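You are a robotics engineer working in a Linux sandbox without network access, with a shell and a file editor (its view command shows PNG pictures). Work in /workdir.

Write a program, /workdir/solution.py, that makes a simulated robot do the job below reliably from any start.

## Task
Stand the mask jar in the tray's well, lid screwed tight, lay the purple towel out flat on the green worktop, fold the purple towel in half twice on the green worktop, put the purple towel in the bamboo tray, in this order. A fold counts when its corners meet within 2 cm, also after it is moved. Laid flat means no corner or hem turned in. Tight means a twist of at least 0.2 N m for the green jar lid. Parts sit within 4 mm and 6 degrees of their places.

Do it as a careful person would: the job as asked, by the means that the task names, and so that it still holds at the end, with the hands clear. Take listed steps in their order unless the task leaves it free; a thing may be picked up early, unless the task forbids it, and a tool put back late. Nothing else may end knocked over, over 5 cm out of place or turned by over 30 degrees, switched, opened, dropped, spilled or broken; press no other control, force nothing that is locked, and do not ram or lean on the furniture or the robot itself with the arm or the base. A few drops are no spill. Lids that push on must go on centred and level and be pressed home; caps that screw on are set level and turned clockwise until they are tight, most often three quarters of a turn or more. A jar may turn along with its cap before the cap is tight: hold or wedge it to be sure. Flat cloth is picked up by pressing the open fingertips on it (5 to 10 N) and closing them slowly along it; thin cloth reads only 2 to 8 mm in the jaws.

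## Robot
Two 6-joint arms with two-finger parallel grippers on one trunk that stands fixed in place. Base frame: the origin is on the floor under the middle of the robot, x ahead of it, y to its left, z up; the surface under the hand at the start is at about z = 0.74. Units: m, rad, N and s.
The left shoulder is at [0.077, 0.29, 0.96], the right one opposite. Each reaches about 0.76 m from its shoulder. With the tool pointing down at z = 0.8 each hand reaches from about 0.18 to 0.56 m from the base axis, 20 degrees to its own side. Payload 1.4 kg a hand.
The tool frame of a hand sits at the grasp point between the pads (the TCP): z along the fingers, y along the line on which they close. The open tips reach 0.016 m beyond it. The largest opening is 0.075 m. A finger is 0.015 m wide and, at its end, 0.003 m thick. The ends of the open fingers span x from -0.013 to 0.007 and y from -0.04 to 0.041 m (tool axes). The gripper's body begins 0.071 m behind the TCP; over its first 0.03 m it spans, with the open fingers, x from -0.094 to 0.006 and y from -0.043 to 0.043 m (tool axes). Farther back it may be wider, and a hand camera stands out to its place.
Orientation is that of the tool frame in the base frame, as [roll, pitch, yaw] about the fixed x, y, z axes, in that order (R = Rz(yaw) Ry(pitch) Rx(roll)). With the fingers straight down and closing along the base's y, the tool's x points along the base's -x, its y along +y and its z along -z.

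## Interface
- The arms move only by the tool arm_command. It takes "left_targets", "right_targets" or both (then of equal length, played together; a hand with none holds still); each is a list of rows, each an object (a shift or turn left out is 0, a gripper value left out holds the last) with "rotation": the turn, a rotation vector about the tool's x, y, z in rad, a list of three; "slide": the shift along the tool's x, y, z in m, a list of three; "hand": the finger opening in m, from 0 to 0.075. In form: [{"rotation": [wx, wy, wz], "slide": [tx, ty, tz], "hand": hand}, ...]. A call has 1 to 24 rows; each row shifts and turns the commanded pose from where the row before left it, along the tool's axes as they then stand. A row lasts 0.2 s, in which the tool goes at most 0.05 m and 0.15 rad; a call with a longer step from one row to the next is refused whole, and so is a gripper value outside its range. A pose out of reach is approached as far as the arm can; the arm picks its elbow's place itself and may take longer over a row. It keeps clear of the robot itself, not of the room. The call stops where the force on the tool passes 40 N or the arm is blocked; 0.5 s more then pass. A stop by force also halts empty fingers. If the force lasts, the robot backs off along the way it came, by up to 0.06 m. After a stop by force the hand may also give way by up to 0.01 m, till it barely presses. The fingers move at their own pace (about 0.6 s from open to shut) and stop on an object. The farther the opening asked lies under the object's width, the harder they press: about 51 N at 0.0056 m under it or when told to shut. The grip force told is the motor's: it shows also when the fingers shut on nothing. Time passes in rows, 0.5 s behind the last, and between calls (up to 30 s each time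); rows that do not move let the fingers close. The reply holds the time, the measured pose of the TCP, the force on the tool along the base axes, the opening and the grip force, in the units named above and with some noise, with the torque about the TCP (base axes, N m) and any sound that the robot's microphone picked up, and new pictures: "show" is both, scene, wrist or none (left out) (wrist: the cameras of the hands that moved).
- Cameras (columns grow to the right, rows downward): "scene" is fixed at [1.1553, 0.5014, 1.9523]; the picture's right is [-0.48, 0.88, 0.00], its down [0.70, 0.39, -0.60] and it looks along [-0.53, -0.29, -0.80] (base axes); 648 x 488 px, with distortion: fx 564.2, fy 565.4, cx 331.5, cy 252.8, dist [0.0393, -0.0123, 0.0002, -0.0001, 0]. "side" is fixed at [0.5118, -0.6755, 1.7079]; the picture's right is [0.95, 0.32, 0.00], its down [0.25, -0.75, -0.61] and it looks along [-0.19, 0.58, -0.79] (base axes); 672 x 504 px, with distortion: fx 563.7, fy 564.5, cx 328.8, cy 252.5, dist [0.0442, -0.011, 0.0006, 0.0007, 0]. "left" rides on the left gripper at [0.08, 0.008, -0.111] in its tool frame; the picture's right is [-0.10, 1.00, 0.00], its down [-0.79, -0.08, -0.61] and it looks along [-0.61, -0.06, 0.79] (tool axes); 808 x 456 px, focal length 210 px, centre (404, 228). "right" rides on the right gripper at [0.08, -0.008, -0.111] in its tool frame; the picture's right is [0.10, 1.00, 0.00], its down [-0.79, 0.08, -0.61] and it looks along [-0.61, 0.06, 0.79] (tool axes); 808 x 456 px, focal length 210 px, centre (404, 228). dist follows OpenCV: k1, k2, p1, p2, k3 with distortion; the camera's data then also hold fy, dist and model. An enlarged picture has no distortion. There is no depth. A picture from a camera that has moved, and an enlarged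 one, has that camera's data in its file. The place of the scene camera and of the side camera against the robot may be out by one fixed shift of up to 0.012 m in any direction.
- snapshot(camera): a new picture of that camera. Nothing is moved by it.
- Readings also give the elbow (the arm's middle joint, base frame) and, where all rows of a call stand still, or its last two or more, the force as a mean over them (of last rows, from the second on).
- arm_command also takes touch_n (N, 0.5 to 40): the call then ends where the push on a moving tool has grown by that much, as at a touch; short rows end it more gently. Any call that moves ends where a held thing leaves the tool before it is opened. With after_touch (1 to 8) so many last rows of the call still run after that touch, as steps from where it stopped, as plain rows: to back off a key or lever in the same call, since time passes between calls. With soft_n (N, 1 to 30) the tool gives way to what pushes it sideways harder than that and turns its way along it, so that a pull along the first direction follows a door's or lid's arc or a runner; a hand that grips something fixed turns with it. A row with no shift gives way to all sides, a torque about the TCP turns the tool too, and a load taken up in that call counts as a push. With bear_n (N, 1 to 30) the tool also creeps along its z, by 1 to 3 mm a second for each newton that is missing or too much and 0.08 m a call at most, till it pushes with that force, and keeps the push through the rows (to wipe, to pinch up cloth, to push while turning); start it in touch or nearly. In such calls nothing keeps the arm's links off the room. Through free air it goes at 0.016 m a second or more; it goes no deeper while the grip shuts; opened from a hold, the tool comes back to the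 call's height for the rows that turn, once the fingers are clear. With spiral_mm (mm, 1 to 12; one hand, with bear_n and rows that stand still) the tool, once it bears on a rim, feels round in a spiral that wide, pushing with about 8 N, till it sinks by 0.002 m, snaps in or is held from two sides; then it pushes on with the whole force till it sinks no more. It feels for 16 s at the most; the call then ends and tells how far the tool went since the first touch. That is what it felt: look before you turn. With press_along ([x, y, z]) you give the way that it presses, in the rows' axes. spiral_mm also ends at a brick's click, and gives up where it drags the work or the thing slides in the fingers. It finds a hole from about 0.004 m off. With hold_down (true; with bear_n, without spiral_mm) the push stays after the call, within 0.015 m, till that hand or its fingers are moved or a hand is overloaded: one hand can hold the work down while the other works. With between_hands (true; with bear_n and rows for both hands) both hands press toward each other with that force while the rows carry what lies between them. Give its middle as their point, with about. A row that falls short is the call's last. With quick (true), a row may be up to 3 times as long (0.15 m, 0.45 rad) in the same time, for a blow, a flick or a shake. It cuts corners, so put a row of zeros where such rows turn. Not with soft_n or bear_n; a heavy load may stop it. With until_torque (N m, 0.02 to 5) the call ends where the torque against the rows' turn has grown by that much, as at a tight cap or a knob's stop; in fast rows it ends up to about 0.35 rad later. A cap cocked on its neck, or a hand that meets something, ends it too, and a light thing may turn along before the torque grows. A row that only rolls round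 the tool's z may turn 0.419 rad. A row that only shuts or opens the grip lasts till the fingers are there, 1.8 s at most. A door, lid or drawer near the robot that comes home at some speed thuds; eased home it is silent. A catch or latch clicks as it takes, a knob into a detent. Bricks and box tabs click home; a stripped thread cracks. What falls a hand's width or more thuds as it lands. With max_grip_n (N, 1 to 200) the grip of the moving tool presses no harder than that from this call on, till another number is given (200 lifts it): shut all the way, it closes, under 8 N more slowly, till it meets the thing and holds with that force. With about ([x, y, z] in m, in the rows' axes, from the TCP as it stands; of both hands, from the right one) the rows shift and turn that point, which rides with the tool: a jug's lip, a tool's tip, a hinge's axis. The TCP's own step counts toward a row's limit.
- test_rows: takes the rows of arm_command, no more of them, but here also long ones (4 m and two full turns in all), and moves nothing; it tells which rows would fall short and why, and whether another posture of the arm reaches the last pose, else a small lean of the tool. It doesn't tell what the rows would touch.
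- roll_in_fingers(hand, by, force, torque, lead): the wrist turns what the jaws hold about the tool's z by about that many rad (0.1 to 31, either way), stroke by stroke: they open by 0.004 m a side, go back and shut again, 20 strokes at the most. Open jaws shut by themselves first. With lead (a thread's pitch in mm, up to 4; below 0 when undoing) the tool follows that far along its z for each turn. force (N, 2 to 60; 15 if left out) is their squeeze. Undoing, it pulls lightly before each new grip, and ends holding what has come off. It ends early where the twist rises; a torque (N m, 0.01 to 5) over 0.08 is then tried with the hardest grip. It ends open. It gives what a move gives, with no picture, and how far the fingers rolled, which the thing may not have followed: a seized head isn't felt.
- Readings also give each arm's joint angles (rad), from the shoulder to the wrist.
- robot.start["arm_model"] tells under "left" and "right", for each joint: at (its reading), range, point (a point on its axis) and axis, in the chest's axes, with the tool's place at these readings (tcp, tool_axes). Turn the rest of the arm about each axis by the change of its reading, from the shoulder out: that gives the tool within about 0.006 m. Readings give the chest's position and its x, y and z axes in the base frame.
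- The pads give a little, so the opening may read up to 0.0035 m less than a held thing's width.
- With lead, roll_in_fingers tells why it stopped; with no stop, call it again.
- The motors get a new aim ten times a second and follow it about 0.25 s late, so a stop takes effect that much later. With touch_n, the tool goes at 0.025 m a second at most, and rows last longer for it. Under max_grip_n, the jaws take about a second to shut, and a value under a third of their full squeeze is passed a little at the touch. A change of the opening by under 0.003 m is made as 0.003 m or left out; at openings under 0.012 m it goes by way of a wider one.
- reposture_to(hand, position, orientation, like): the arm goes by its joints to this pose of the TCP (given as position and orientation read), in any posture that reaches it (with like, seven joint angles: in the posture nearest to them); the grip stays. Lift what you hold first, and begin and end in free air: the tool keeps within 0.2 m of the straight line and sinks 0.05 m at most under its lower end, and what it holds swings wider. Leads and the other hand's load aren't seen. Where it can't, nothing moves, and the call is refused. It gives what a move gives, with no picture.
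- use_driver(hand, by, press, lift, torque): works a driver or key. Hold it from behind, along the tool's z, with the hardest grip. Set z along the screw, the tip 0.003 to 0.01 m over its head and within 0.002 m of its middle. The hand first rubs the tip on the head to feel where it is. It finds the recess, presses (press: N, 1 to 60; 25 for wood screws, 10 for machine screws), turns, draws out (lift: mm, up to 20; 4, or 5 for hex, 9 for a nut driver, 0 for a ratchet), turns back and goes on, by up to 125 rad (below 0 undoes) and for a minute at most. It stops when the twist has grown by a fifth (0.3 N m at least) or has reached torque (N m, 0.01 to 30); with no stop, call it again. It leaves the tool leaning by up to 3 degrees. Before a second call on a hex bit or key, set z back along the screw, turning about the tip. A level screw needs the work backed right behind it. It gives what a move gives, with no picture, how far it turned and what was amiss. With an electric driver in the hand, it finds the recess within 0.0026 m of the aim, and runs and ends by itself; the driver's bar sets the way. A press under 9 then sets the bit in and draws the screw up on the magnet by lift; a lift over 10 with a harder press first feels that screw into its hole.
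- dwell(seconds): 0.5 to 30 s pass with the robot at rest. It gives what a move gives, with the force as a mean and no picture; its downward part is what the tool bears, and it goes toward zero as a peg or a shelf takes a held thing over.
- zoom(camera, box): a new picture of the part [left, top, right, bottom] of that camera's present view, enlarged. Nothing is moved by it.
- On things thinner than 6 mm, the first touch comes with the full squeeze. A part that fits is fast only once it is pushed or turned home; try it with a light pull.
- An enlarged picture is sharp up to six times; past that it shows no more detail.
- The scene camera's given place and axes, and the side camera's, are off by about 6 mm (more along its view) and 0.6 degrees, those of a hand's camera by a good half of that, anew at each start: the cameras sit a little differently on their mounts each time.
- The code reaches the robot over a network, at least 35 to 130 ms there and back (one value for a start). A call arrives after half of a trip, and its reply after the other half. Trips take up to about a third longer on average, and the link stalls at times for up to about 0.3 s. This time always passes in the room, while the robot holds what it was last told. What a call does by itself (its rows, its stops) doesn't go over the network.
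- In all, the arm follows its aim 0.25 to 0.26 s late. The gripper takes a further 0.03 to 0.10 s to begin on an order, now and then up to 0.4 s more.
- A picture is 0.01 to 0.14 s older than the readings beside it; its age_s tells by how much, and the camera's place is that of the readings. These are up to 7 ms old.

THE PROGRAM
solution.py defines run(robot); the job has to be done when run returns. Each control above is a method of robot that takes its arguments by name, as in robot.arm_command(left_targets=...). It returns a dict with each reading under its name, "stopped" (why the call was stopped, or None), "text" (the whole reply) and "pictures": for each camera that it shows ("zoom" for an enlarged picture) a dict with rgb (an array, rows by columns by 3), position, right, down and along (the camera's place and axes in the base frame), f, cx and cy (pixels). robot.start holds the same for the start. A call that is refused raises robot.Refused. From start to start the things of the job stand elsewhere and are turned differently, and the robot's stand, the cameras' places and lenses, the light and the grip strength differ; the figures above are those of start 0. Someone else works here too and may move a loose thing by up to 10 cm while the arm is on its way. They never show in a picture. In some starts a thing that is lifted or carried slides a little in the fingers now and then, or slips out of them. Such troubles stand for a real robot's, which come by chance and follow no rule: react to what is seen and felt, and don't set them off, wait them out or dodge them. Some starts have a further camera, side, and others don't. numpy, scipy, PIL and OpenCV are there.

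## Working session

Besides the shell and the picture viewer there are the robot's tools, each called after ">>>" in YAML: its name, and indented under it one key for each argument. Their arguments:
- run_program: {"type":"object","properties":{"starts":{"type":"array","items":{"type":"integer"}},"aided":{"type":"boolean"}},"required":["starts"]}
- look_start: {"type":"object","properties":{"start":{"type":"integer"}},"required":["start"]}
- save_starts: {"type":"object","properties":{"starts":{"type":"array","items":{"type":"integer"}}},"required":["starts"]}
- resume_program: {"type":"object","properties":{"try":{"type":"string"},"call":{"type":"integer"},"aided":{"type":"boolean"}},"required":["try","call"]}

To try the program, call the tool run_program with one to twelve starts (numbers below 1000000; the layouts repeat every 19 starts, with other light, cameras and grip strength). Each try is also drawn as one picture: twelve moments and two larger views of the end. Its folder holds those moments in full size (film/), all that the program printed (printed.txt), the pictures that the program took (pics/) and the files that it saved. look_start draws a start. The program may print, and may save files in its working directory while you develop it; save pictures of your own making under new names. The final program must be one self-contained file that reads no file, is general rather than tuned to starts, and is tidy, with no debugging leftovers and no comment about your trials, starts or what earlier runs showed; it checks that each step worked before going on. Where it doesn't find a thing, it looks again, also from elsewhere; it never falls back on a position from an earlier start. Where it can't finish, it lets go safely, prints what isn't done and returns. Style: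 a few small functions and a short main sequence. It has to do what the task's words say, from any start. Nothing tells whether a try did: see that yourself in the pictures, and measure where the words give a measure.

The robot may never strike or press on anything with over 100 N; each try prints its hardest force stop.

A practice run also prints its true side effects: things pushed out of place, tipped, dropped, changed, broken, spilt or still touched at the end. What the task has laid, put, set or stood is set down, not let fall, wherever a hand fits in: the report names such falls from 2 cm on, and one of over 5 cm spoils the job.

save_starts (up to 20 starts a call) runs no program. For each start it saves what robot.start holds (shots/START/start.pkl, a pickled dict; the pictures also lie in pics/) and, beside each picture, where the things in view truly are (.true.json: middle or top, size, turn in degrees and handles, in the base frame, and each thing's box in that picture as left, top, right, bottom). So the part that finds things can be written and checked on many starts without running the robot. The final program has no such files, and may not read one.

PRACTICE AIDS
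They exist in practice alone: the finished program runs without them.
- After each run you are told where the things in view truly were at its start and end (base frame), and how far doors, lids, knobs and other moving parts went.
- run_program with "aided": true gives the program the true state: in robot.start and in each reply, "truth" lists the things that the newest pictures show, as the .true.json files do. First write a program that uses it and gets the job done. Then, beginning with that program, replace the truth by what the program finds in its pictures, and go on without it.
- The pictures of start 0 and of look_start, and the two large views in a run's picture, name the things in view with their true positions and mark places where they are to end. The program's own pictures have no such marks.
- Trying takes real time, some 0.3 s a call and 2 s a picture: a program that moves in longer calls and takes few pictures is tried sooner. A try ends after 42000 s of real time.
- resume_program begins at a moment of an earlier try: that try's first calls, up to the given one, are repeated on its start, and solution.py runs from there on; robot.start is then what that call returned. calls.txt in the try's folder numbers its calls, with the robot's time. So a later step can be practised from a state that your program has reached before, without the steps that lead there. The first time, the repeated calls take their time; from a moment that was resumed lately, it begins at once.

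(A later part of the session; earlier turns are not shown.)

```bash
cd /workdir/dev; cat parts/d_jar.py
```

```text
# ---------------------------------------------------------------- the jar

PAD = np.array([-0.002, 0.0, 0.01])          # the middle of the fingertips' pads, in the tool's axes
BACK = np.array([[x, y, z] for x, z in ((-0.055, -0.027), (-0.096, -0.07))
                 for y in (-0.045, 0, 0.045)])                # the fingers' slanting backs and the edge of the gripper's body
LID_SET = 0.042                              # height of the lid's lower edge as it lies on the neck
WELL_FLOOR = 0.005
MEETING = np.array([0.35, 0.24]), 0.17       # where, and how high, both hands hold the jar
SIDE_START = at([0.3, -0.05], 0.22), facing(1.15, 0.8)
SWINGS = np.array(sorted(np.arange(-1.65, 1.66, 0.15), key=abs))
PITCHES = np.arange(-0.72, 0.85, 0.12)
TIGHT = 0.4                                  # the twist at which the lid is left


class Hold:
    """How a thing sits in a hand: its foot in the tool's axes, and the hand's pitch with the thing upright.
    others are the places of the round things that it has to keep clear of."""

    def __init__(self, thing, pitch, others=()):
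        self.thing, self.pitch, self.others = thing, pitch, others
        self.foot = PAD - thing.level * facing(0, pitch)[2]

    def tool(self, point, height, yaw):
        """The tool's pose at which the thing stands upright with its foot at this height."""
        axes = facing(yaw, self.pitch)
        return at(point, height) - axes @ self.foot, axes

    def pose(self, tool, tilt=0.0):
        """The thing's pose, if it has swung between the pads by tilt."""
        swing = turn([0, tilt, 0])
        return tool[0] + tool[1] @ (PAD + swing @ (self.foot - PAD)), tool[1] @ swing @ facing(0, self.pitch).T

    def brushes(self, point, height, yaw):
        """Whether the back of the hand would come near one of the other round things."""
        place, axes = self.tool(point, height, yaw)
        back = place + BACK @ axes.T
        return any(((norm(back[:, :2] - other) < 0.042) & (back[:, 2] < TOP + 0.062)).any() for other in self.others)

    def note(self, tool, pose):
        up = pose[1][:, 2] @ tool[1]
        self.foot, self.pitch = (pose[0] - tool[0]) @ tool[1] * [1, 0, 1], np.arctan2(-up[0], -up[2])


def holds_round(arm):
    return 0.048 < arm.gap < 0.058


def outward(arm, point):
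    return heading(point - arm.points[0, :2])


def yaws(body, arm, hold, point, height, spare=0.0):
    """The yaws at which the hand can set its thing down at a point, or by spare beyond it; the clear and outward ones first."""
    point = point + spare * toward(outward(arm, point))
    for yaw in sorted(outward(arm, point) + SWINGS, key=lambda yaw: hold.brushes(point, height, yaw)):
        if body.fits(arm, hold.tool(point, height + 0.04, yaw), hold.tool(point, height, yaw)):
            yield yaw


def can_set(*how):
    return next(yaws(*how), None) is not None


def choose(choices, what):
    for choice in choices:
        return choice
    raise Failed(f"no way was found to {what}")


def can_take(body, arm, hold, point, yaw):
    """Whether the hand can come down on a thing at a point, or a little off it, and see it as it does."""
    poses = [hold.tool(point + spare * toward(outward(arm, point)), 0, yaw) for spare in (-0.008, 0.012)]
    in_sight = poses[0][0][0] + poses[0][1][0] @ (CAMERA - 0.03 * UP) > BAR
    return in_sight and all(body.fits(arm, shifted(backed_off(pose, 0.05), 0.04 * UP), pose) for pose in poses)


def holds(body, arm, thing, point, goal, others):
    """The holds and yaws that serve at the point and at the goal: first the upright ones with room for the fingers."""
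    angles = outward(arm, point) + SWINGS
    across = 0.042 * toward(angles + np.pi / 2).T
    room = np.minimum(*clearance(body, np.array([point + across, point - across]), others))
    costs = 60 * np.maximum(0, 0.016 - room) + 0.05 * abs(SWINGS)
    pitches = [pitch for pitch in PITCHES if abs(pitch - 0.2) < 0.7 and can_set(body, arm, Hold(thing, pitch), *goal, 0.015)]
    for _, pitch, yaw in sorted((abs(pitch) + cost + 0.5 * Hold(thing, pitch, others).brushes(point, 0, yaw), pitch, yaw)
                                for pitch in pitches for cost, yaw in zip(costs, angles)):
        if can_take(body, arm, hold := Hold(thing, pitch, others), point, yaw):
            yield hold, yaw


def check_hold(body, arm, hold, view=None):
    """Looks how the thing sits in the fingers now."""
    if not holds_round(arm):
        raise Failed(f"{hold.thing.name} isn't in the hand")
    tool = arm.pose
    place, axes = hold.pose(tool)
    view = view or look(body, arm, place + 1.5 * hold.thing.points @ axes.T)
    tilts = np.r_[0:0.1:0.025, -0.025:-0.1:-0.025, 0.1:0.5:0.05, -0.1:-0.5:-0.05]
    pose, _ = match(view, hold.thing, [hold.pose(tool, tilt) for tilt in tilts], tool[1].T[::2], 0.008, ~view.clear, doubt=7)
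    trace("hold", view, hold.thing, pose, _, hold.pitch, hold.foot)
    hold.note(tool, pose)
    trace("held", hold.pitch, hold.foot)
    return pose


def close_on(body, arm, hold, point, yaw):
    """Finds a thing from just above it, and shuts the fingers on it."""
    thing = hold.thing
    above = (thing.height - thing.level + 0.025) / np.cos(hold.pitch)
    body.travel({arm: backed_off(hold.tool(point, 0, yaw), above)}, height=0.12, hand=OPEN, rest=2)
    point = measure(look(body, arm, surroundings(point, thing.height)), thing, point)
    pose = hold.tool(point, 0, yaw)
    body.settle(arm, backed_off(pose, above - 0.015), backed_off(pose, 0.006), pose)
    trace("at", arm, pose)
    hold.note(arm.pose, (at(point, 0), np.eye(3)))
    body.grip([arm], 0)
    if not holds_round(arm):
        raise Failed(f"the fingers missed {thing.name}")
    return point


def lift(body, arm, hold, point, yaw):
    trace("pick", hold.thing.name, hold.pitch, yaw)
    point = close_on(body, arm, hold, point, yaw)
    arm.load = hold, point
    if body.go(arm, hold.tool(point, 0.025, yaw), step=0.015) or not holds_round(arm):
        raise Failed(f"{hold.thing.name} slipped out of the fingers")


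def pick(body, arm, thing, point, goal, others=()):
    hold, yaw = choose(holds(body, arm, thing, point, goal, others), f"take {thing.name}")
    lift(body, arm, hold, point, yaw)
    return hold


def carry(body, arm, hold, point, height, yaw):
    """Takes a held thing to hover at a point, no higher than what lies on the way demands."""
    way, goal = np.linspace(hold.pose(arm.pose)[0][:2], point, 30), hold.tool(point, height, yaw)
    over = 0.1 if clearance(body, way, tray=False).min() < 0.03 else 0.065 if clearance(body, way, hold.others).min() < 0.06 else 0.025
    body.travel({arm: goal}, height=goal[0][2] - TOP - height + over, step=0.025, rest=2)


def align(body, arm, hold, target, point, yaw):
    """Brings a held thing just over a target, after a look past it at the target; gives where that is."""
    height = target.height + 0.02
    past = next(point + by * toward(yaw) for by in (0.05, 0.035, 0.02, 0)
                if by == 0 or body.fits(arm, hold.tool(point + by * toward(yaw), height, yaw)))
    carry(body, arm, hold, past, height, yaw)
    view = look(body, arm, np.r_[surroundings(point, target.height), surroundings(past, height + hold.thing.height)])
    point = measure(view, target, point, hidden=outline(view, hold.thing, check_hold(body, arm, hold, view)))
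    body.go(arm, hold.tool(point, height, yaw), step=0.02)
    return point


def press(body, arm, hold, point, height, yaw, force):
    """Lowers a held thing onto its seat; gives how far above the seat it stays."""
    body.settle(arm, hold.tool(point, height - arm.give(point, force), yaw))
    return hold.pose(arm.pose)[0][2] - TOP - height


def seat(body, arm, hold, target, point, height, yaw):
    """Lowers a held thing into its seat in a target; where it stays on the rim, tries round about."""
    point = align(body, arm, hold, target, point, yaw) - 0.001 * toward(outward(arm, point))
    for shift in (0, *(0.0025 * toward(yaw + sixth * np.pi / 3) for sixth in (3, 0, 2, 5, 1, 4))):
        body.settle(arm, *(hold.tool(point + shift, target.height + gap, yaw) for gap in (0.009, 0.005, 0.002)))
        above = press(body, arm, hold, point + shift, height, yaw, 3)
        trace("seat", target.name, above, hold.pose(arm.pose)[0][:2] - point)
        if above < (target.height - height) / 2:
            arm.load = None
            return hold.pose(arm.pose)[0][:2]
    raise Failed(f"{hold.thing.name} did not go home")


def let_go(body, arm):
    """Takes the push off a thing, opens the fingers and draws them off it."""
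    body.go(arm, arm.pose)
    body.grip([arm], OPEN)
    arm.load = None
    body.go(arm, backed_off(arm.aimed, 0.045))


def set_down(body, arm, hold, point):
    yaw = choose(yaws(body, arm, hold, point, 0), f"set {hold.thing.name} down")
    carry(body, arm, hold, point, 0.02, yaw)
    check_hold(body, arm, hold)
    body.settle(arm, hold.tool(point, 0.006, yaw))
    press(body, arm, hold, point, 0, yaw, 3)
    let_go(body, arm)


def feel_down(body, arm, hold, point):
    """Lowers a thing whose place in the fingers is in doubt till it rests, and lets go."""
    yaw = choose(yaws(body, arm, hold, point, 0), f"set {hold.thing.name} down")
    body.go(arm, raised(arm.aimed, 0.08))
    carry(body, arm, hold, point, 0.045, yaw)
    for height in np.arange(0.03, -0.06, -0.005):
        if body.go(arm, hold.tool(point, height, yaw)) or (arm.pose[0] - arm.aimed[0])[2] > 0.005:
            break
    let_go(body, arm)


def free_spot(body, cost, others=()):
    """The place on the worktop with room for the jar and the fingers that costs least."""
    places = Grid((0.28, -0.3), (0.6, 0.5), 0.01).points.reshape(-1, 2)
    room = np.minimum(clearance(body, places, others), body.worktop.room(places))
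    return places[np.argmin(cost(places) + 20 * np.maximum(0, 0.06 - room))]


def outside_zone(body, places, margin=0.0):
    """How far places lie outside the zone in which the left hand can turn freely while it points down."""
    distance = norm(places - body.left.points[0, :2])
    beyond = np.maximum.reduce([distance - 0.41, 0.29 - places[..., 0], places[..., 1] - body.worktop.left + 0.045])
    return np.maximum(0, beyond + margin)


def twist(body, arm, centre, angle, **options):
    """Turns the hand clockwise about the upright through centre, by the angle or as far as it can."""
    poses, (place, axes) = [], arm.aimed
    for swing in (turn(-part * UP) for part in np.sign(angle) * np.arange(0.12, abs(angle) + 0.01, 0.12)):
        pose = at(centre, 0) + swing @ (place - at(centre, 0)), swing @ axes
        if not body.fits(arm, shifted(pose, (arm.pose[0] - place) * UP)):
            break
        poses.append(pose)
    return 0.12 * len(poses), body.go(arm, *poses, **options)


def put_lid_on(body, lid, jar):
    """Sets the lid on the neck and turns it till the jar, pressed on the worktop, turns along."""
    arm = body.left
    hold = pick(body, arm, LID, lid, (jar, LID_SET), [jar])
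    yaw = choose(sorted(yaws(body, arm, hold, jar, LID_SET, 0.01), reverse=True), "set the lid on")
    jar = seat(body, arm, hold, OPEN_JAR, jar, LID_SET, yaw)
    press(body, arm, hold, jar, LID_SET, yaw, 10)
    turned = twist(body, arm, jar, 3)[0]
    trace("turned", turned, arm)
    while turned < 5:
        jar = hold.pose(arm.pose)[0][:2]
        let_go(body, arm)
        hold = Hold(SHUT_JAR, 0.0)
        yaw = choose(sorted(yaws(body, arm, hold, jar, 0, 0.01), reverse=True), "turn the lid")
        jar = close_on(body, arm, hold, jar, yaw)
        press(body, arm, hold, jar, 0, yaw, 14)
        turned += max(1, twist(body, arm, jar, 3)[0])
        trace("turned", turned, arm)
    let_go(body, arm)


def steady_jar(body, hold):
    """The right hand takes the jar's body from the side, while the left one holds it by the lid."""
    arm, foot = body.right, hold.pose(body.left.pose)[0]
    height, axes = foot[2] - TOP, facing(1.15, np.pi / 2)
    body.travel({arm: SIDE_START}, hand=OPEN, rest=0)
    body.settle(arm, *(backed_off((foot + RAISED_JAR.level * UP, axes), by) for by in (0.07, 0.045)))
    view = look(body, arm, surroundings(foot, height + 0.06, height))
    seen = match(view, RAISED_JAR, [(foot, np.eye(3))], axes.T[:2], 0.012, ~view.clear, doubt=2)[0][0]
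    trace("measure", view, RAISED_JAR, (seen, np.eye(3)), seen - foot)
    body.settle(arm, *(backed_off((seen + RAISED_JAR.level * UP, axes), by) for by in (0.02, 0.006, 0)))
    body.grip([arm], 0)
    trace("side", arm, body.left)
    if not holds_round(arm):
        raise Failed("the right hand missed the jar")
    body.move({arm: [arm.pose] for arm in body.arms}, rest=2)


def draw_away(body):
    """The right hand lets go of the jar's body and leaves."""
    arm = body.right
    body.grip([arm], OPEN)
    body.go(arm, backed_off(arm.aimed, 0.07), SIDE_START, station(arm, REST))


def twist_felt(body):
    return (body.reply["left_wrist_torque"][2] - body.reply["right_wrist_torque"][2]) / 2


def screw_home(body, hold):
    """One stroke of the left hand against the right one; gives whether the lid is tight."""
    arm, start = body.left, body.left.aimed
    trace("stroke", arm, body.right)
    if twist(body, arm, hold.pose(arm.aimed)[0], 2.2, step=0.02, until_torque=0.25)[1]:
        for _ in range(12):
            trace("tight", twist_felt(body), arm, body.right)
            if twist_felt(body) > TIGHT:
                return True
            body.send({arm: [{"rotation": [0, 0, 0.05]}, {}]})
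            arm.aim = arm.aim[0], arm.aim[1] @ turn([0, 0, 0.05])
    body.grip([arm], OPEN)
    body.go(arm, start)
    body.settle(arm, hold.tool(*MEETING, heading(-start[1][:, 0])))
    body.grip([arm], 0)
    return False


def tighten(body, jar):
    """Lifts the jar by its lid and screws that tight against the other hand; gives how the jar is then held."""
    arm = body.left
    hold = pick(body, arm, SHUT_JAR, jar, MEETING)
    carry(body, arm, hold, *MEETING, 1.3)
    check_hold(body, arm, hold)
    steady_jar(body, hold)
    tight = any(screw_home(body, hold) for _ in range(4))
    draw_away(body)
    check_hold(body, arm, hold)
    if not tight:
        raise Failed("the lid did not get tight")
    return hold


def shared_spot(body):
    return free_spot(body, lambda places: np.maximum(*(norm(places - arm.points[0, :2]) for arm in body.arms)))


def move(body, thing, point, goal, others=()):
    set_down(body, body.left, pick(body, body.left, thing, point, (goal, 0), others), goal)


def bring_near(body, thing, point, others=()):
    move(body, thing, point, free_spot(body, lambda places: 8 * outside_zone(body, places, 0.015) + norm(places - point), others), others)


def stand_in_well(body, jar, well):
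    arm = body.right
    hold = pick(body, arm, SHUT_JAR, jar, (well, WELL_FLOOR))
    seat(body, arm, hold, WELL, well, WELL_FLOOR, choose(yaws(body, arm, hold, well, WELL_FLOOR, 0.008), "reach the well"))
    let_go(body, arm)


def glimpse_lid(body, views=None):
    """About where the closed jar's lid is, however the jar lies."""
    if (lid := spot(body, is_lid, 0.04, 0.08, views)) is None:
        raise Missing("the jar was not found")
    return lid


def closer_look(body, arm, lid):
    """Looks closely at the closed jar; gives it as it stands or lies, and where."""
    body.travel({arm: (at(lid, 0.12), facing(outward(arm, lid)))}, rest=2)
    lid = glimpse_lid(body, [look(body, arm, [at(lid + 0.1 * corner, 0.04) for corner in CORNERS])])
    view = look(body, arm, [at(lid + 0.07 * corner, height) for corner in CORNERS for height in (0, 0.07)])
    rest(body, [arm])
    tips = [(0, 0, 0), (np.pi, 0, 0)] + [(*(np.pi / 2 * toward(way)), 0) for way in np.radians(np.arange(0, 360, 12))]
    lifts = np.array([0.002, 0.016, 0.03]) + WELL_FLOOR * (body.tray.outside(lid) < 0)
    things = [Round("the fallen jar", 0.026, JAR_EDGES, tipped=tip, lift=lift) for tip in tips for lift in lifts]
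    fits = [match(view, thing, [(at(lid, 0) - 0.02 * thing.axis * [1, 1, 0], np.eye(3))], np.eye(3)[:2], 0.022, ~view.clear) for thing in things]
    best = np.argmax([score - thing.level for thing, (_, score) in zip(things, fits)])
    trace("measure", view, things[best], *fits[best], things[best].axis / 1e3, things[best].level)
    return things[best], fits[best][0][0][:2]


def stand_up(body, arm, thing, point):
    """Tips a fallen jar back on its foot or, where the hand can't swing so far there, first brings it nearer."""
    goal = free_spot(body, lambda places: abs(norm(places - arm.points[0, :2]) - 0.31) + 0.2 * norm(places - point))
    ends = np.array([pitch for pitch in PITCHES if can_set(body, arm, Hold(thing, pitch), goal, 0)] + [0])
    if abs(thing.axis[2]) < 0.5:
        swings = {heading(thing.axis) + quarter * np.pi / 2: np.pi / 2 * np.cos(quarter * np.pi / 2) for quarter in range(4)}
    else:
        swings = {outward(arm, point) + swing: np.pi / 2 * (thing.axis[2] < 0) for swing in SWINGS}
    tries = [(2 + abs(pitch), yaw, pitch, pitch) for yaw in swings for pitch in ends]
    tries += [(abs(end - pitch - swing), yaw, pitch, end) for yaw, swing in swings.items() for pitch in PITCHES for end in ends
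              if abs(swing) > 1 and abs(end - pitch - swing) < 0.5]
    yaw, pitch, end = choose((how for _, *how in sorted(tries) if can_take(body, arm, Hold(thing, how[1]), point, how[0])), "take the fallen jar")
    trace("right", yaw, pitch, end, goal)
    lift(body, arm, Hold(thing, pitch), point, yaw)
    feel_down(body, arm, Hold(thing, end), goal)


def at_well(body, jar):
    return norm(jar - body.tray.well) < 0.025


def standing_jar(body):
    """Where the closed jar stands. If it has fallen, it is put right, and None is given."""
    jar = spot(body, is_lid, 0.047, 0.62)
    if jar is not None and not body.troubled and (body.tray.outside(jar) > 0 or at_well(body, jar)):
        return jar
    lid = glimpse_lid(body) if jar is None else jar
    arm = body.left if lid[1] > 0 else body.right
    thing, point = closer_look(body, arm, lid)
    body.troubled = thing.axis[2] < 0.5 or thing.level > 0.038
    return stand_up(body, arm, thing, point) if body.troubled else point


def closing_step(body, jar):
    lid, body.tight = spot_lid(body), False
    if lid is None:
        raise Missing("the lid was not found")
    if outside_zone(body, jar):
        bring_near(body, OPEN_JAR, jar, [lid])
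    elif outside_zone(body, lid, -0.07):
        bring_near(body, LID, lid, [jar])
    else:
        put_lid_on(body, lid, jar)


def placing_step(body, jar):
    shared = shared_spot(body)
    if not body.tight and outside_zone(body, jar, -0.02):
        bring_near(body, SHUT_JAR, jar)
    elif not body.tight:
        hold, body.tight = tighten(body, jar), True
        set_down(body, body.left, hold, shared if can_set(body, body.left, hold, shared, 0) else jar)
    elif norm(jar - body.right.points[0, :2]) > norm(shared - body.right.points[0, :2]) + 0.03 and jar[1] > 0:
        move(body, SHUT_JAR, jar, shared)
    else:
        stand_in_well(body, jar, body.tray.well)


def jar_step(body):
    """Looks where the jar and its lid are and takes the next step; gives whether the closed jar stands in the well."""
    look_round(body)
    if (jar := spot_open_jar(body)) is not None:
        closing_step(body, jar)
    elif (jar := standing_jar(body)) is not None:
        trace("step", jar, jar - body.tray.well)
        if body.tight and at_well(body, jar):
            return True
        placing_step(body, jar)
    return False


def put_back(body):
    """After a mishap: sets down on a free spot what a hand still carries, and opens the hands."""
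    if abs(body.right.pose[1][2, 2]) < 0.5:
        draw_away(body)
    for arm in body.arms:
        if arm.load and holds_round(arm):
            hold, point = arm.load
            feel_down(body, arm, hold, free_spot(body, lambda places: norm(places - point) + 0.5 * norm(places - arm.points[0, :2]), hold.others))
        elif arm.pose[0][2] < TOP + 0.1:
            let_go(body, arm)
```

```bash
cd /workdir/dev; cat parts/a_motion.py; cat parts/z_trace.py; cat exp83.py; echo ----; cat exp84.py; echo; wc harness.py
```

```text
"""Close the mask jar and stand it in the tray's well; spread the towel, fold it twice and lay it in the tray."""
from contextlib import suppress
from functools import cached_property
from itertools import combinations

import cv2
import numpy as np
from scipy import ndimage
from scipy.spatial.transform import Rotation

TOP = 0.74                      # height of the worktop
BAR = 0.15                      # how far forward the robot's own frame reaches
TIP = 0.016                     # how far the fingertips reach beyond the TCP
OPEN = 0.075
JOINTS = [0, 1, 3, 4, 5, 6]     # the readings that belong to real joints
STRAIGHTEST = 0.55              # the least elbow reading that is used
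UP = np.array([0.0, 0.0, 1.0])
CORNERS = np.array([[-1, -1], [1, -1], [1, 1], [-1, 1]])        # near right, far right, far left, near left
CAMERA = np.array([0.08, 0.0, -0.111])      # in the tool's axes, like the corners of the gripper's body, camera and wrist
HAND = np.array([[x, side * y, z] for side in (-1, 1) for x, y, z in (
    (-0.096, 0.05, -0.07), (-0.096, 0.05, -0.11), (0.1, 0.03, -0.098), (0.1, 0.03, -0.13), (-0.08, 0.03, -0.24))])


class Failed(Exception):
    """A step could not be done."""


class Missing(Failed):
    """A thing was not found."""


class Unreachable(Failed):
    """An arm can't take a pose."""


# ---------------------------------------------------------------- geometry

def turn(vector):
    return cv2.Rodrigues(np.asarray(vector, float))[0]


def turn_between(first, second):
    return Rotation.from_matrix(second @ first.T).as_rotvec()


def facing(yaw=0.0, pitch=0.0, roll=0.0):
    """Fingers down, the camera looking toward yaw; pitch swings the fingertips that way."""
    return turn([0, 0, yaw]) @ turn([0, -pitch, 0]) @ turn([roll, 0, 0]) @ np.diag([-1.0, 1.0, -1.0])


def at(point, height):
    """The place that lies by height over the worktop at a point of it."""
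    return np.array([point[0], point[1], TOP + height])


def norm(vector):
    return np.linalg.norm(vector, axis=-1)


def unit(vector):
    return vector / np.maximum(norm(vector), 1e-9)[..., None]


def heading(vector):
    return np.arctan2(vector[1], vector[0])


def toward(angle):
    return np.array([np.cos(angle), np.sin(angle)])


def wrap(angle):
    return (angle + np.pi) % (2 * np.pi) - np.pi


def shifted(pose, shift):
    return pose[0] + shift, pose[1]


def backed_off(pose, by):
    return shifted(pose, -by * pose[1][:, 2])


def raised(pose, height):
    return shifted(pose, max(0, TOP + height - pose[0][2]) * UP)


def in_front(pose):
    """The pose, moved out to where the hand can turn clear of the robot's frame."""
    return shifted(pose, [max(0, BAR + 0.12 - pose[0][0]), 0, 0])


def square_up(matrix):
    u, _, v = np.linalg.svd(matrix)
    return u @ v


# ---------------------------------------------------------------- arms

class Arm:
    """One arm's kinematics, with the errors of its readings: joint zeros, base place and tilt, camera mount."""

    def __init__(self, side, start):
        model = start["arm_model"][side]
        chest = np.array(start["chest position"])
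        self.side, self.sign = side, 1 if side == "left" else -1
        self.zero = np.array(model["at"])[JOINTS]
        self.limits = np.array(model["range"])[JOINTS]
        self.points = np.array(model["point"])[JOINTS] + chest
        self.axes = unit(np.array(model["axis"])[JOINTS])
        self.tool = np.array(model["tcp"]) + chest, square_up(np.array(model["tool_axes"]).T)
        self.errors = np.zeros(17)
        self.read(start)
        self.aim, self.lost, self.load, self.misses = self.measured, False, None, 0

    def read(self, reply):
        self.reply = reply
        self.joints = np.array(reply[self.side + "_joint angles"])[JOINTS]
        self.measured = (np.array(reply[self.side + "_position"]),
                         Rotation.from_euler("xyz", reply[self.side + "_orientation"]).as_matrix())
        self.gap = reply[self.side + "_finger_gap"]

    def chain(self, joints):
        axes, shift, points, ways = np.eye(3), np.zeros(3), [], []
        for point, axis, angle in zip(self.points, self.axes, joints - self.zero):
            points.append(axes @ point + shift)
            ways.append(axes @ axis)
            step = turn(axis * angle)
            shift, axes = shift + axes @ (point - step @ point), axes @ step
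        return axes @ self.tool[0] + shift, axes @ self.tool[1], np.array(points), np.array(ways)

    def corrected(self, joints, place, axes, errors, mount=False):
        """Where a frame that rides on the hand truly is, given where it was read."""
        read, true = self.chain(joints), self.chain(joints + errors[:6])
        place, axes = read[1].T @ (place - read[0]), read[1].T @ axes
        if mount:
            place, axes = place + errors[11:14], turn(errors[14:17]) @ axes
        tilt = turn([*errors[9:11], 0])
        place = true[0] + true[1] @ place - self.points[0]
        return self.points[0] + errors[6:9] + tilt @ place, tilt @ true[1] @ axes

    @property
    def pose(self):
        return self.corrected(self.joints, *self.measured, self.errors)

    def solve(self, place, axes):
        """The joint readings at which the tool truly has this pose, or None where it is out of reach."""
        tilt = turn([*self.errors[9:11], 0])
        place, axes = self.points[0] + tilt.T @ (place - self.points[0] - self.errors[6:9]), tilt.T @ axes
        wrist = place - 0.044 * axes[:, 0] - 0.186 * axes[:, 2] - self.points[0]
        swing = heading(wrist)
        x, y, z = (turn([0, 0, -swing]) @ axes).T
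        joints = np.array([-self.sign * swing, 0.5, 1.5, 1.0 - np.arctan2(z[0], -z[2]),
                           np.pi / 2 - self.sign * np.arcsin(z[1]), self.sign * np.arctan2(-x[1], y[1])])
        for _ in range(30):
            now, now_axes, points, ways = self.chain(joints)
            miss = np.r_[place - now, turn_between(now_axes, axes)]
            if norm(miss) < 1e-5:
                joints = joints - self.errors[:6]
                inside = (joints > self.limits[:, 0] + 0.04) & (joints < self.limits[:, 1] - 0.04)
                return joints if inside.all() and joints[2] > STRAIGHTEST else None
            slope = np.c_[np.cross(ways, now - points), ways].T
            step = np.linalg.solve(slope.T @ slope + 1e-6 * np.eye(6), slope.T @ miss)
            joints = joints + step * min(1.0, 0.4 / abs(step).max())
        return None

    def reaches(self, *poses):
        return all(self.solve(*pose) is not None for pose in poses)

    def lean(self, place, axes):
        """The axes with the fingertips swung outward or inward no more than it takes to reach the place."""
        out = unit((place - self.points[0]) * [1, 1, 0])
        for angle in np.r_[0:1.7:0.04, -0.04:-0.8:-0.04]:
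            if self.reaches((place + 0.012 * angle * out, swung := turn(angle * np.cross(out, UP)) @ axes), (place, swung)):
                return swung
        raise Unreachable(f"the {self.side} hand can't reach {np.round(place, 2)}")

    def command(self, pose):
        """What the arm has to be told for the tool to take a true pose."""
        return self.chain(self.solve(pose[0], self.lean(*pose)))[:2]

    @property
    def aimed(self):
        return self.corrected(self.joints, *self.aim, self.errors)

    def give(self, place, force):
        """How far below a surface the soft arm has to be aimed to press on it with this force."""
        return force * max(0.22, norm(place[:2] - self.points[1, :2])) ** 2 / 60


def blend(first, second, share):
    return first[0] + share * (second[0] - first[0]), turn(share * turn_between(first[1], second[1])) @ first[1]


def fill_in(paths, step, swing):
    """The arms' paths with poses put between, so that they keep pace and go by no more than step and swing at a time."""
    poses = {arm: [path[0]] for arm, path in paths.items()}
    for goals in zip(*paths.values()):
        legs = {arm: (poses[arm][-1], goal) for arm, goal in zip(paths, goals)}
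        count = max(max(norm(goal[0] - last[0]) / step, norm(turn_between(last[1], goal[1])) / swing) for last, goal in legs.values())
        count = int(np.ceil(count - 0.01))
        for arm, leg in legs.items():
            poses[arm] += [blend(*leg, (i + 1) / count) for i in range(count)]
    return poses


def rows_through(poses):
    return [{"slide": ((goal[0] - place) @ axes).tolist(), "rotation": (turn_between(axes, goal[1]) @ axes).tolist()}
            for (place, axes), goal in zip(poses, poses[1:])]


class Body:
    """The robot, moved in true poses, and what it knows of the job."""

    def __init__(self, robot):
        self.robot, self.reply = robot, robot.start
        self.left, self.right = self.arms = Arm("left", robot.start), Arm("right", robot.start)
        self.worktop, self.tray, self.views = None, None, []
        self.troubled = False       # whether something went wrong since the jar was last seen to stand
        self.mishaps = 0            # how many steps in a row went wrong
        self.searching = False      # whether the last one missed a thing, so that the next look is taken from elsewhere too
        self.tight = False          # whether the lid has been screwed tight
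        self.tried = []             # for each time the towel was laid out: how much of it lay open, and the edge taken
        self.folds = 0              # how many folds the towel has now
        self.foldings = 0           # how often its folding was begun
        self.squarings = 0          # how often it was pushed against the tray's wall
        self.closed = np.pi         # the way that the folded towel's closed long side looks

    def other(self, arm):
        return self.right if arm is self.left else self.left

    def take(self, reply):
        self.reply = reply
        for arm in self.arms:
            arm.read(reply)
        return reply

    def send(self, rows, **options):
        """Plays rows for one or both arms; gives why they were cut short, or None."""
        for first in range(0, max(map(len, rows.values())), 24):
            targets = {arm.side + "_targets": part[first:first + 24] for arm, part in rows.items()}
            try:
                reply = self.take(self.robot.arm_command(**targets, **options))
                stopped = reply["stopped"] or "approached as far as" in reply["text"]
            except self.robot.Refused as refusal:
                stopped = str(refusal)
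            if stopped:
                for arm in self.arms:
                    arm.aim, arm.lost = arm.measured, True
                return stopped
        return None

    def move(self, paths, step=0.035, hand=None, rest=1, **options):
        """Takes the arms through their poses together. hand: an opening, or those at the start and the end."""
        paths = fill_in({arm: [arm.aimed, *path] for arm, path in paths.items()}, step, step / 0.27)
        paths = fill_in({arm: [arm.aim, *map(arm.command, path[1:])] for arm, path in paths.items()}, 0.049, 0.147)
        rows = {arm: rows_through(path) for arm, path in paths.items()}
        for arm, part in rows.items():
            arm.aim = paths[arm][-1]
            if hand is not None:
                for row, opening in zip(part, np.linspace(*np.broadcast_to(hand, 2), len(part) + 1)[1:]):
                    row["hand"] = float(opening)
        return self.send({arm: part + [{}] * rest for arm, part in rows.items()}, **options)

    def go(self, arm, *poses, **options):
        return self.move({arm: poses}, **options)

    def grip(self, arms, opening, force=200):
        return self.send({arm: [{"hand": opening}] for arm in arms}, max_grip_n=force)

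    def settle(self, arm, *poses):
        """Goes through the poses, each time making up for how far the soft arm stayed off the one before."""
        for place, axes in poses:
            aimed, now = arm.aimed, arm.pose
            if self.go(arm, (place + aimed[0] - now[0], aimed[1] @ now[1].T @ axes), step=0.02, rest=2):
                raise Failed(f"the {arm.side} hand met something")

    def travel(self, goals, height=0.14, **options):
        """Takes the hands up to a height, across, and down to their goals."""
        for arm in goals:
            if arm.lost:
                self.renew_aim(arm)
        ways = {arm: [raised(arm.aimed, 0.07), in_front(raised(arm.aimed, height)), in_front(raised(goal, height)),
                      raised(goal, 0.07), goal] for arm, goal in goals.items()}
        if self.move(ways, **options):
            raise Failed("a hand was stopped on its way")

    def renew_aim(self, arm):
        """After a stop the commanded pose isn't known exactly: this takes the hand into free air and sets it anew."""
        for aside in [0, 0, 0], [0, 0.06 * arm.sign, 0], [0.05, 0, 0]:
            with suppress(Unreachable):
                if not self.go(arm, start := shifted(arm.aimed, aside), in_front(raised(start, 0.09))):
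                    break
        if norm(arm.pose[0] - self.other(arm).pose[0]) < 0.3:
            with suppress(Unreachable):
                self.go(arm, shifted(arm.aimed, [0, 0.06 * arm.sign, 0]))
        self.by_joints(arm, arm.aim, arm.joints)

    def by_joints(self, arm, aim, like):
        """Sets the commanded pose outright; the arm goes there by its joints, in the posture most like the given one."""
        angles = Rotation.from_matrix(aim[1]).as_euler("xyz")
        try:
            self.take(self.robot.reposture_to(hand=arm.side, position=aim[0].tolist(), orientation=angles.tolist(),
                                              like=np.insert(like, 2, 0).tolist()))
            arm.aim, arm.lost = aim, False
        except self.robot.Refused:
            arm.aim, arm.lost = arm.measured, True

    def fits(self, arm, *poses):
        """Whether the arm reaches the poses with its hand clear of the furniture, the tray and the robot itself."""
        corners = np.concatenate([place + HAND @ axes.T - TOP * UP for place, axes in poses])
        x, y, height = corners.T
        beyond = np.maximum(y - self.worktop.left, self.worktop.right - y)
        needed = np.select([x > self.worktop.far - 0.01, beyond > 0.12, beyond > 0, norm(corners[:, :2] - self.tray.well) < 0.065,
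                            self.tray.outside(corners[:, :2]) < 0.02], [np.inf, 0.2, 0.09, 0.07, 0.038], 0.012)
        if (height < needed).any() or not arm.reaches(*poses):
            return False
        if x.min() > BAR + 0.03 and min(norm(pose[0] - self.other(arm).pose[0]) for pose in poses) > 0.25:
            return True
        try:
            rows = rows_through([arm.aim, *map(arm.command, [in_front(poses[0]), *poses])])
        except Failed:
            return False
        return "short" not in self.robot.test_rows(**{arm.side + "_targets": rows})["text"]


def trace(*things):
    pass
P2=dict(y=0.0095,slack=0.001,c1=dict(left=.131,right=.1345),c2=.219,over=-.004,land=.009)
Q=dict(mode='all')
def lay(b,tag):
    c=fresh(b)[TR['ord']];say(b.robot.n,'LAY',tag,np.round((c-TOP*UP)*1e3).astype(int).tolist());return c
def tray_at(b): return np.round(true_of(b,'bamboo tray')[:2]*1e3)
_t9=trace
def trace(tag,*a):
    b=TR['b']
    if tag in('creases','creases2'): pass
    elif tag=='crease': say(b.robot.n,tag,np.array(a)*1e3)
    elif tag=='crease2': say(b.robot.n,tag,np.r_[a[0],a[1]]*1e3,a[2])
    elif tag=='FLAT': say(b.robot.n,'PARAMS',b.foldings,P2);d=fresh(b)[:,:2];TR['ord']=[np.argmax(d@k) for k in([1,1],[-1,1],[-1,-1],[1,-1])]
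    elif (tag,*a[:1])==('pairs','FOLD1'): lay(b,'F1')
    elif tag=='stack' and a[0]=='END': lay(b,'IN')
    elif tag=='stack' and a[0]=='SHOVED': lay(b,'SH%d'%b.squarings)
    elif tag in('pairs','stack'): pass
    elif tag=='strip': c=lay(b,'ST');r=(c[2]-c[3])*1e3;say(b.robot.n,'strip',np.round(a[0]*1e3),round(norm(a[0])*1e3,1),'true',np.round(r),round(norm(r[:2]),1))
    elif tag=='stair': n=b.robot.n;cv2.imwrite(f'k{n}.png',a[0].rgb[::-1,::-1,::-1]);keep(f'k{n}',a[0]);say(n,'stair',np.round(a[1]*1e3),round(norm(a[1])*1e3),round(a[2]*1e3,1),round(a[3]*1e3,1));lay(b,'SQ')
    elif tag=='four':
        n=b.robot.n
        for k,v in enumerate(a[0][::-1]): keep(f'f2_{n-2+k}',v)
        T=lay(b,'F2');pickle.dump((a[1],T),open(f'f2_{n}.true','wb'));e=(a[2]-T[:,:2])*1e3
        say(n,'four',a[3],np.round(e-np.nanmedian(e,0)).tolist())
    else: _t9(tag,*a)
def run(robot):
    import traceback
    t=time.time();b=begin(robot)
    try:
        if not b.tight:
            say('JAR DONE',persist(b,jar_step,put_back,16))
        for i in range(2):
            done=persist(b,towel_step,lay_down,50);say(b.robot.n,'TOWEL DONE',done,b.foldings,b.squarings)
            if not done: break
            pass
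            zshot(b,f'e{b.robot.n}',(*(b.tray.middle-[.18,.1]),0),(*(b.tray.middle+[.18,.1]),.05))
            b.folds=0;b.foldings=1;b.tried=[(0,0)]
            if b.robot.n>450: break
    except Exception: say(traceback.format_exc())
    say('wall',time.time()-t,b.reply['t'])
----
Q=dict(mode='all')
def lay(b,tag):
    c=fresh(b)[TR['ord']];say(b.robot.n,'LAY',tag,np.round((c-TOP*UP)*1e3).astype(int).tolist());return c
def tray_at(b): return np.round(true_of(b,'bamboo tray')[:2]*1e3)
_t9=trace
def trace(tag,*a):
    b=TR['b']
    if tag in('creases','creases2'): pass
    elif tag=='crease': say(b.robot.n,tag,np.array(a)*1e3)
    elif tag=='crease2': say(b.robot.n,tag,np.r_[a[0],a[1]]*1e3,a[2])
    elif tag=='FLAT': say(b.robot.n,'PARAMS',b.foldings,P2);d=fresh(b)[:,:2];TR['ord']=[np.argmax(d@k) for k in([1,1],[-1,1],[-1,-1],[1,-1])]
    elif (tag,*a[:1])==('pairs','FOLD1'): lay(b,'F1')
    elif tag=='stack' and a[0]=='END': lay(b,'IN')
    elif tag=='stack' and a[0]=='SHOVED': lay(b,'SH%d'%b.squarings)
    elif tag in('pairs','stack'): pass
    elif tag=='strip': c=lay(b,'ST');r=(c[2]-c[3])*1e3;say(b.robot.n,'strip',np.round(a[0]*1e3),round(norm(a[0])*1e3,1),'true',np.round(r),round(norm(r[:2]),1))
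    elif tag=='stair': n=b.robot.n;cv2.imwrite(f'k{n}.png',a[0].rgb[::-1,::-1,::-1]);keep(f'k{n}',a[0]);say(n,'stair',np.round(a[1]*1e3),round(norm(a[1])*1e3),round(a[2]*1e3,1));lay(b,'SQ')
    elif tag=='four':
        n=b.robot.n
        for k,v in enumerate(a[0][::-1]): keep(f'f2_{n-2+k}',v)
        T=lay(b,'F2');pickle.dump((a[1],T),open(f'f2_{n}.true','wb'));e=(a[2]-T[:,:2])*1e3
        say(n,'four',a[3],np.round(e-np.nanmedian(e,0)).tolist())
    else: _t9(tag,*a)
def run(robot):
    import traceback
    b=begin(robot);b.searching=False;b.views=[]
    for k,v in dict(foldings=1,squarings=0).items(): b.__dict__.setdefault(k,v)
    try:
        for direct in (False,True):
            try: press_on(b,{b.left:(np.array([.293,-.2014]),facing(3.01,-.4))},.045,8)
            except Failed as e: say(b.robot.n,'as expected:',e)
            tell(b,b.left,'there')
            if direct:
                goal=station(b.left,REST);b.renew_aim(b.left);tell(b,b.left,'renewed');b.by_joints(b.left,b.left.command(goal),b.left.solve(*goal))
            else: lay_down(b)
            tell(b,b.left,'back');say('lost',b.left.lost,b.left.joints)
        done=persist(b,towel_step,lay_down,50);say(b.robot.n,'TOWEL DONE',done,b.foldings,b.squarings)
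    except Exception: say(traceback.format_exc())

  297  1114 18993 harness.py
```

```bash
cd /workdir/dev; cat parts/c_things.py; cat probe2.py; cat ed.py
```

```text
# ---------------------------------------------------------------- finding the jar, its lid and the tray

def is_lid(view):
    return (view.tint[..., 0] > 0.14) & (view.tint[..., 1] > 0.03)


def is_lid_side(view):
    """The lid's green also under the coloured light that things beside it throw back."""
    return (view.tint[..., 0] > -0.1) & (view.tint.sum(-1) > 0.15)


def is_jar(view):
    return (abs(view.tint - [-0.2, -0.07]) < [0.13, 0.19]).all(-1)


def is_cream(view):
    return norm(view.tint - [-0.11, 0.06]) < 0.07


def is_tray(view):
    return (view.tint[..., 0] < -0.17) & (view.tint[..., 1] > 0.05)


def is_towel(view):
    return (view.tint[..., 0] < -0.22) & (view.tint[..., 1] < -0.34)


class Round:
    """A round thing: the height at which it is held, and its circular edges as radius, height and the colour inside.
    It may be tipped about its middle, and lie by lift above the worktop."""

    def __init__(self, name, level, circles, hollow=False, tipped=(0, 0, 0), lift=0.0):
        self.name, self.level, self.hollow, self.tests = name, level + lift, hollow, [circle[2] for circle in circles]
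        angles, axes = np.linspace(0, 2 * np.pi, 48, endpoint=False), turn(tipped)
        self.circle = np.repeat(np.arange(len(circles)), len(angles))
        radius, height = np.array([circle[:2] for circle in circles])[self.circle].T[..., None]
        self.outward = np.tile(np.c_[np.cos(angles), np.sin(angles), 0 * angles], (len(circles), 1)) @ axes.T
        self.height, self.axis, half = height.max() + lift, axes[:, 2], height.max() / 2
        self.points = radius * self.outward + (height - half) * self.axis + (half + lift) * UP
        self.faces = (1.0 * (height == height.max()) - (height == height.min())) * self.axis

    def shown(self, eye):
        """How well each point shows as an edge to an eye, which is given in the thing's own axes."""
        rays = unit(eye - self.points)
        side = (rays * self.outward).sum(1) * np.where((rays * self.faces).sum(1) > 0, -1, 1)
        return np.clip(4 * side, self.hollow, 1)


JAR_EDGES = [(0.0271, 0.052, is_lid), (0.0275, 0.039, is_lid_side), (0.0265, 0.001, is_jar)]
LID = Round("the lid", 0.009, [(0.0271, 0.0128, is_lid), (0.0275, 0.0, is_lid_side)])
SHUT_JAR = Round("the closed jar", 0.043, JAR_EDGES)
RAISED_JAR = Round("the jar", 0.01, JAR_EDGES[:2] + [(0.0265, 0.001, lambda view: view.clear)])
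OPEN_JAR = Round("the jar", 0.022, [(0.0238, 0.048, is_jar), (0.0205, 0.048, lambda view: is_jar(view) | is_cream(view)),
                                    (0.027, 0.036, is_jar), (0.0265, 0.001, is_jar)], True)
WELL = Round("the well", 0.02, [(*edge, is_tray) for edge in ((0.0333, 0.0225), (0.0302, 0.0225), (0.028, 0.0195), (0.028, 0.005))], True)


def spot(body, test, height, least, views=None):
    """Where the views, or the last look round, show a disc of a colour at a height, with at least this share of it; else None."""
    grid = Grid(cell=0.003)
    share = ndimage.gaussian_filter(grid.share(views or body.views, test, height)[0], 1)
    share = ndimage.white_tophat(share, round(0.08 / grid.cell))
    score = ndimage.gaussian_filter(share, 0.012 / grid.cell) * (body.worktop.room(grid.points) > 0.01)
    return grid.points.reshape(-1, 2)[score.argmax()] if score.max() > least else None


def spot_lid(body):
    return spot(body, is_lid, 0.008, 0.2)


def spot_open_jar(body):
    return spot(body, is_cream, 0.043, 0.3)


def match(view, thing, poses, ways, reach, hidden, doubt=0.0):
    """Shifts each pose of a thing along two ways till its circles lie on edges of the view; gives the best, and how well.
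    doubt is what it costs to lie away from the first pose."""
    colours, expected = np.array([test(view) for test in thing.tests]), poses[0]
    scale, corner = view.focal / norm(poses[0][0] - view.place), np.array(view.rgb.shape[1::-1]) - 1
    for step, count in ((0.001, round(reach / 0.001)), (0.00025, 5)):
        logs = np.log(cv2.GaussianBlur(view.rgb.astype(np.float32), (0, 0), 0.7 + 0.5 * step * scale) + 20)
        logs[hidden] = np.nan
        steps = step * np.arange(-count, count + 1)
        shifts, found = np.stack(np.meshgrid(steps, steps), -1).reshape(-1, 2) @ ways, []
        for place, axes in poses:
            deep, *sides = (view.pixels(place + shifts[:, None] + (thing.points + side * thing.outward) @ axes.T)
                            for side in (-0.0015, -step - 0.0003, step + 0.0003))
            inner, outer = (cv2.remap(logs, np.float32(side), None, cv2.INTER_LINEAR, borderValue=(np.nan,) * 3) for side in sides)
            column, row = np.moveaxis(np.clip(deep + 0.5, 0, corner).astype(int), -1, 0)
            scores = np.nan_to_num(np.sqrt(norm(inner - outer)) * colours[thing.circle, row, column] - 0.22)
            scores = (scores * thing.shown((view.place - place) @ axes)).mean(1)
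            scores -= doubt * (norm(place + shifts - expected[0]) + 0.02 * norm(turn_between(expected[1], axes)))
            found.append(((place + shifts[scores.argmax()], axes), scores.max()))
        poses = [pose for pose, _ in found]
    return max(found, key=lambda one: one[1])


def outline(view, thing, pose):
    """The part of the view that a thing covers."""
    corners = cv2.convexHull(np.int32(view.pixels(pose[0] + (thing.points + 0.001 * thing.outward) @ pose[1].T)))
    return cv2.fillConvexPoly(np.zeros(view.rgb.shape[:2], np.uint8), corners, 1) > 0


def surroundings(point, top, bottom=0.0):
    return np.array([at(point, height) + [x, y, 0] for x in (-0.045, 0.045) for y in (-0.045, 0.045) for height in (bottom, top)])


def measure(view, thing, point, height=0.0, hidden=False, reach=0.017):
    """Just where an upright thing is that is expected near a point."""
    hidden = hidden | ~view.clear
    pose, score = match(view, thing, [(at(point, height), np.eye(3))], np.eye(3)[:2], reach, hidden)
    shown = outline(view, thing, pose) & ~hidden
    share = (np.any([test(view) for test in thing.tests], axis=0) & shown).sum() / (shown.sum() + 1)
    trace("measure", view, thing, pose, score, share)
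    if share + 2.5 * score < 0.72:
        raise Failed(f"{thing.name} isn't where it was seen")
    return pose[0][:2]


class Tray:
    """Where the last look round showed the tray: along runs from its big compartment to its well, left across that."""

    def __init__(self, body):
        grid, views = Grid(), [view for view in body.views if view.arm is body.right]
        wood, cloth = (grid.share(views, test, 0.026)[0] for test in (is_tray, is_towel))
        mask = (wood + cloth > 0.8) & (body.worktop.room(grid.points) > -0.005)
        mask = largest(ndimage.binary_opening(ndimage.binary_closing(mask, iterations=3), iterations=3), wood > 0.8) & (wood > 0.8)
        corners = box_round(grid.points[ndimage.binary_opening(mask)])
        across, along = sorted((corners[1] - corners[0], corners[2] - corners[1]), key=norm)
        if abs(norm(along) - 0.344) > 0.04 or abs(norm(across) - 0.19) > 0.025:
            raise Missing("the tray was not found")
        self.along = unit(along) * np.sign(along[0])
        self.angle, self.left = heading(self.along), toward(heading(self.along) + np.pi / 2)
        end = corners.mean(0) + self.along * norm(along) / 2
        self.well, self.middle, self.hollow = (end - by * self.along for by in (0.04, 0.172, 0.208))

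    def outside(self, places):
        """How far places lie outside the tray."""
        return (abs((places - self.middle) @ np.c_[self.along, self.left]) - [0.172, 0.095]).max(-1)


def clearance(body, places, others=(), tray=True):
    """How far places lie from the towel, the round things at the other points and the tray."""
    grid = Grid(cell=0.004)
    towel = ndimage.binary_opening(grid.share(body.views, is_towel, 0.01)[0] > 0.5, iterations=2)
    room = grid.read(ndimage.distance_transform_edt(~towel) * grid.cell, places)
    if tray:
        room = np.clip(body.tray.outside(places), 0, room)
    return np.min([room] + [norm(places - point) - 0.028 for point in others], axis=0)
import cv2, numpy as np
def shot(robot, name):
    r = robot.snapshot(camera="scene"); ims = []
    for cam in ("scene", "side"):
        try: p = robot.snapshot(camera=cam)["pictures"][cam]
        except Exception: continue
        d = np.array([0.362, 0.24, 0.95]) - p["position"]
        x, y = (int(p[k] + p["f"] * (d @ p[a]) / (d @ p["along"])) for k, a in (("cx", "right"), ("cy", "down")))
        ims.append(robot.zoom(camera=cam, box=[x-48,y-36,x+48,y+36])["pictures"]["zoom"]["rgb"])
    for cam in ("left", "right"): ims.append(robot.zoom(camera=cam, box=[284,150,524,330])["pictures"]["zoom"]["rgb"][::-1, ::-1])
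    cv2.imwrite(name, np.hstack([cv2.resize(i, (480, 360)) for i in ims])[..., ::-1])
def run(robot):
    shot(robot, "s.png")
    last = None; total = 0
    for back in 0.65, -1.2, -1.2:
        robot.arm_command(left_targets=[{"hand": 0.075}])
        robot.arm_command(left_targets=[{"rotation": [0, 0, back / 6]}] * 6 + [{}])
        robot.arm_command(left_targets=[{"hand": 0}])
        out = []
        for i in range(10):
            r = robot.arm_command(left_targets=[{"rotation": [0, 0, 0.06]}] * 2 + [{}], right_targets=[{}] * 3, show="wrist")
            T = {t["name"]: t for t in r["truth"]}
            j, l = T["mask jar"], T["green jar lid"]
            rel = j["yaw"] - l["yaw"]
            total += (rel - (260 if last is None else last) + 180) % 360 - 180
            last = rel
            out.append("%d:%.2f" % (total, (r["left_wrist_torque"][2] - r["right_wrist_torque"][2]) / 2) + ("!" + r["text"][-80:] if "crack" in r["text"] else ""))
        print(*out, "| dz", round(l["centre"][2] - j["centre"][2], 3), j["tilt"], l["tilt"], j["yaw"], r["left_wrist_force"], j["centre"], r["left_position"], r["right_position"])
def sub(f,old,new):
    f='parts/'+f if '_' in f[:2] else f
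    s=open(f).read();assert s.count(old)==1,(f,old,s.count(old));open(f,'w').write(s.replace(old,new))
def between(f,a,b,new):
    f='parts/'+f if '_' in f[:2] else f
    s=open(f).read();i=s.index(a);j=s.index(b,i) if b else len(s);open(f,'w').write(s[:i]+new+s[j:])
```

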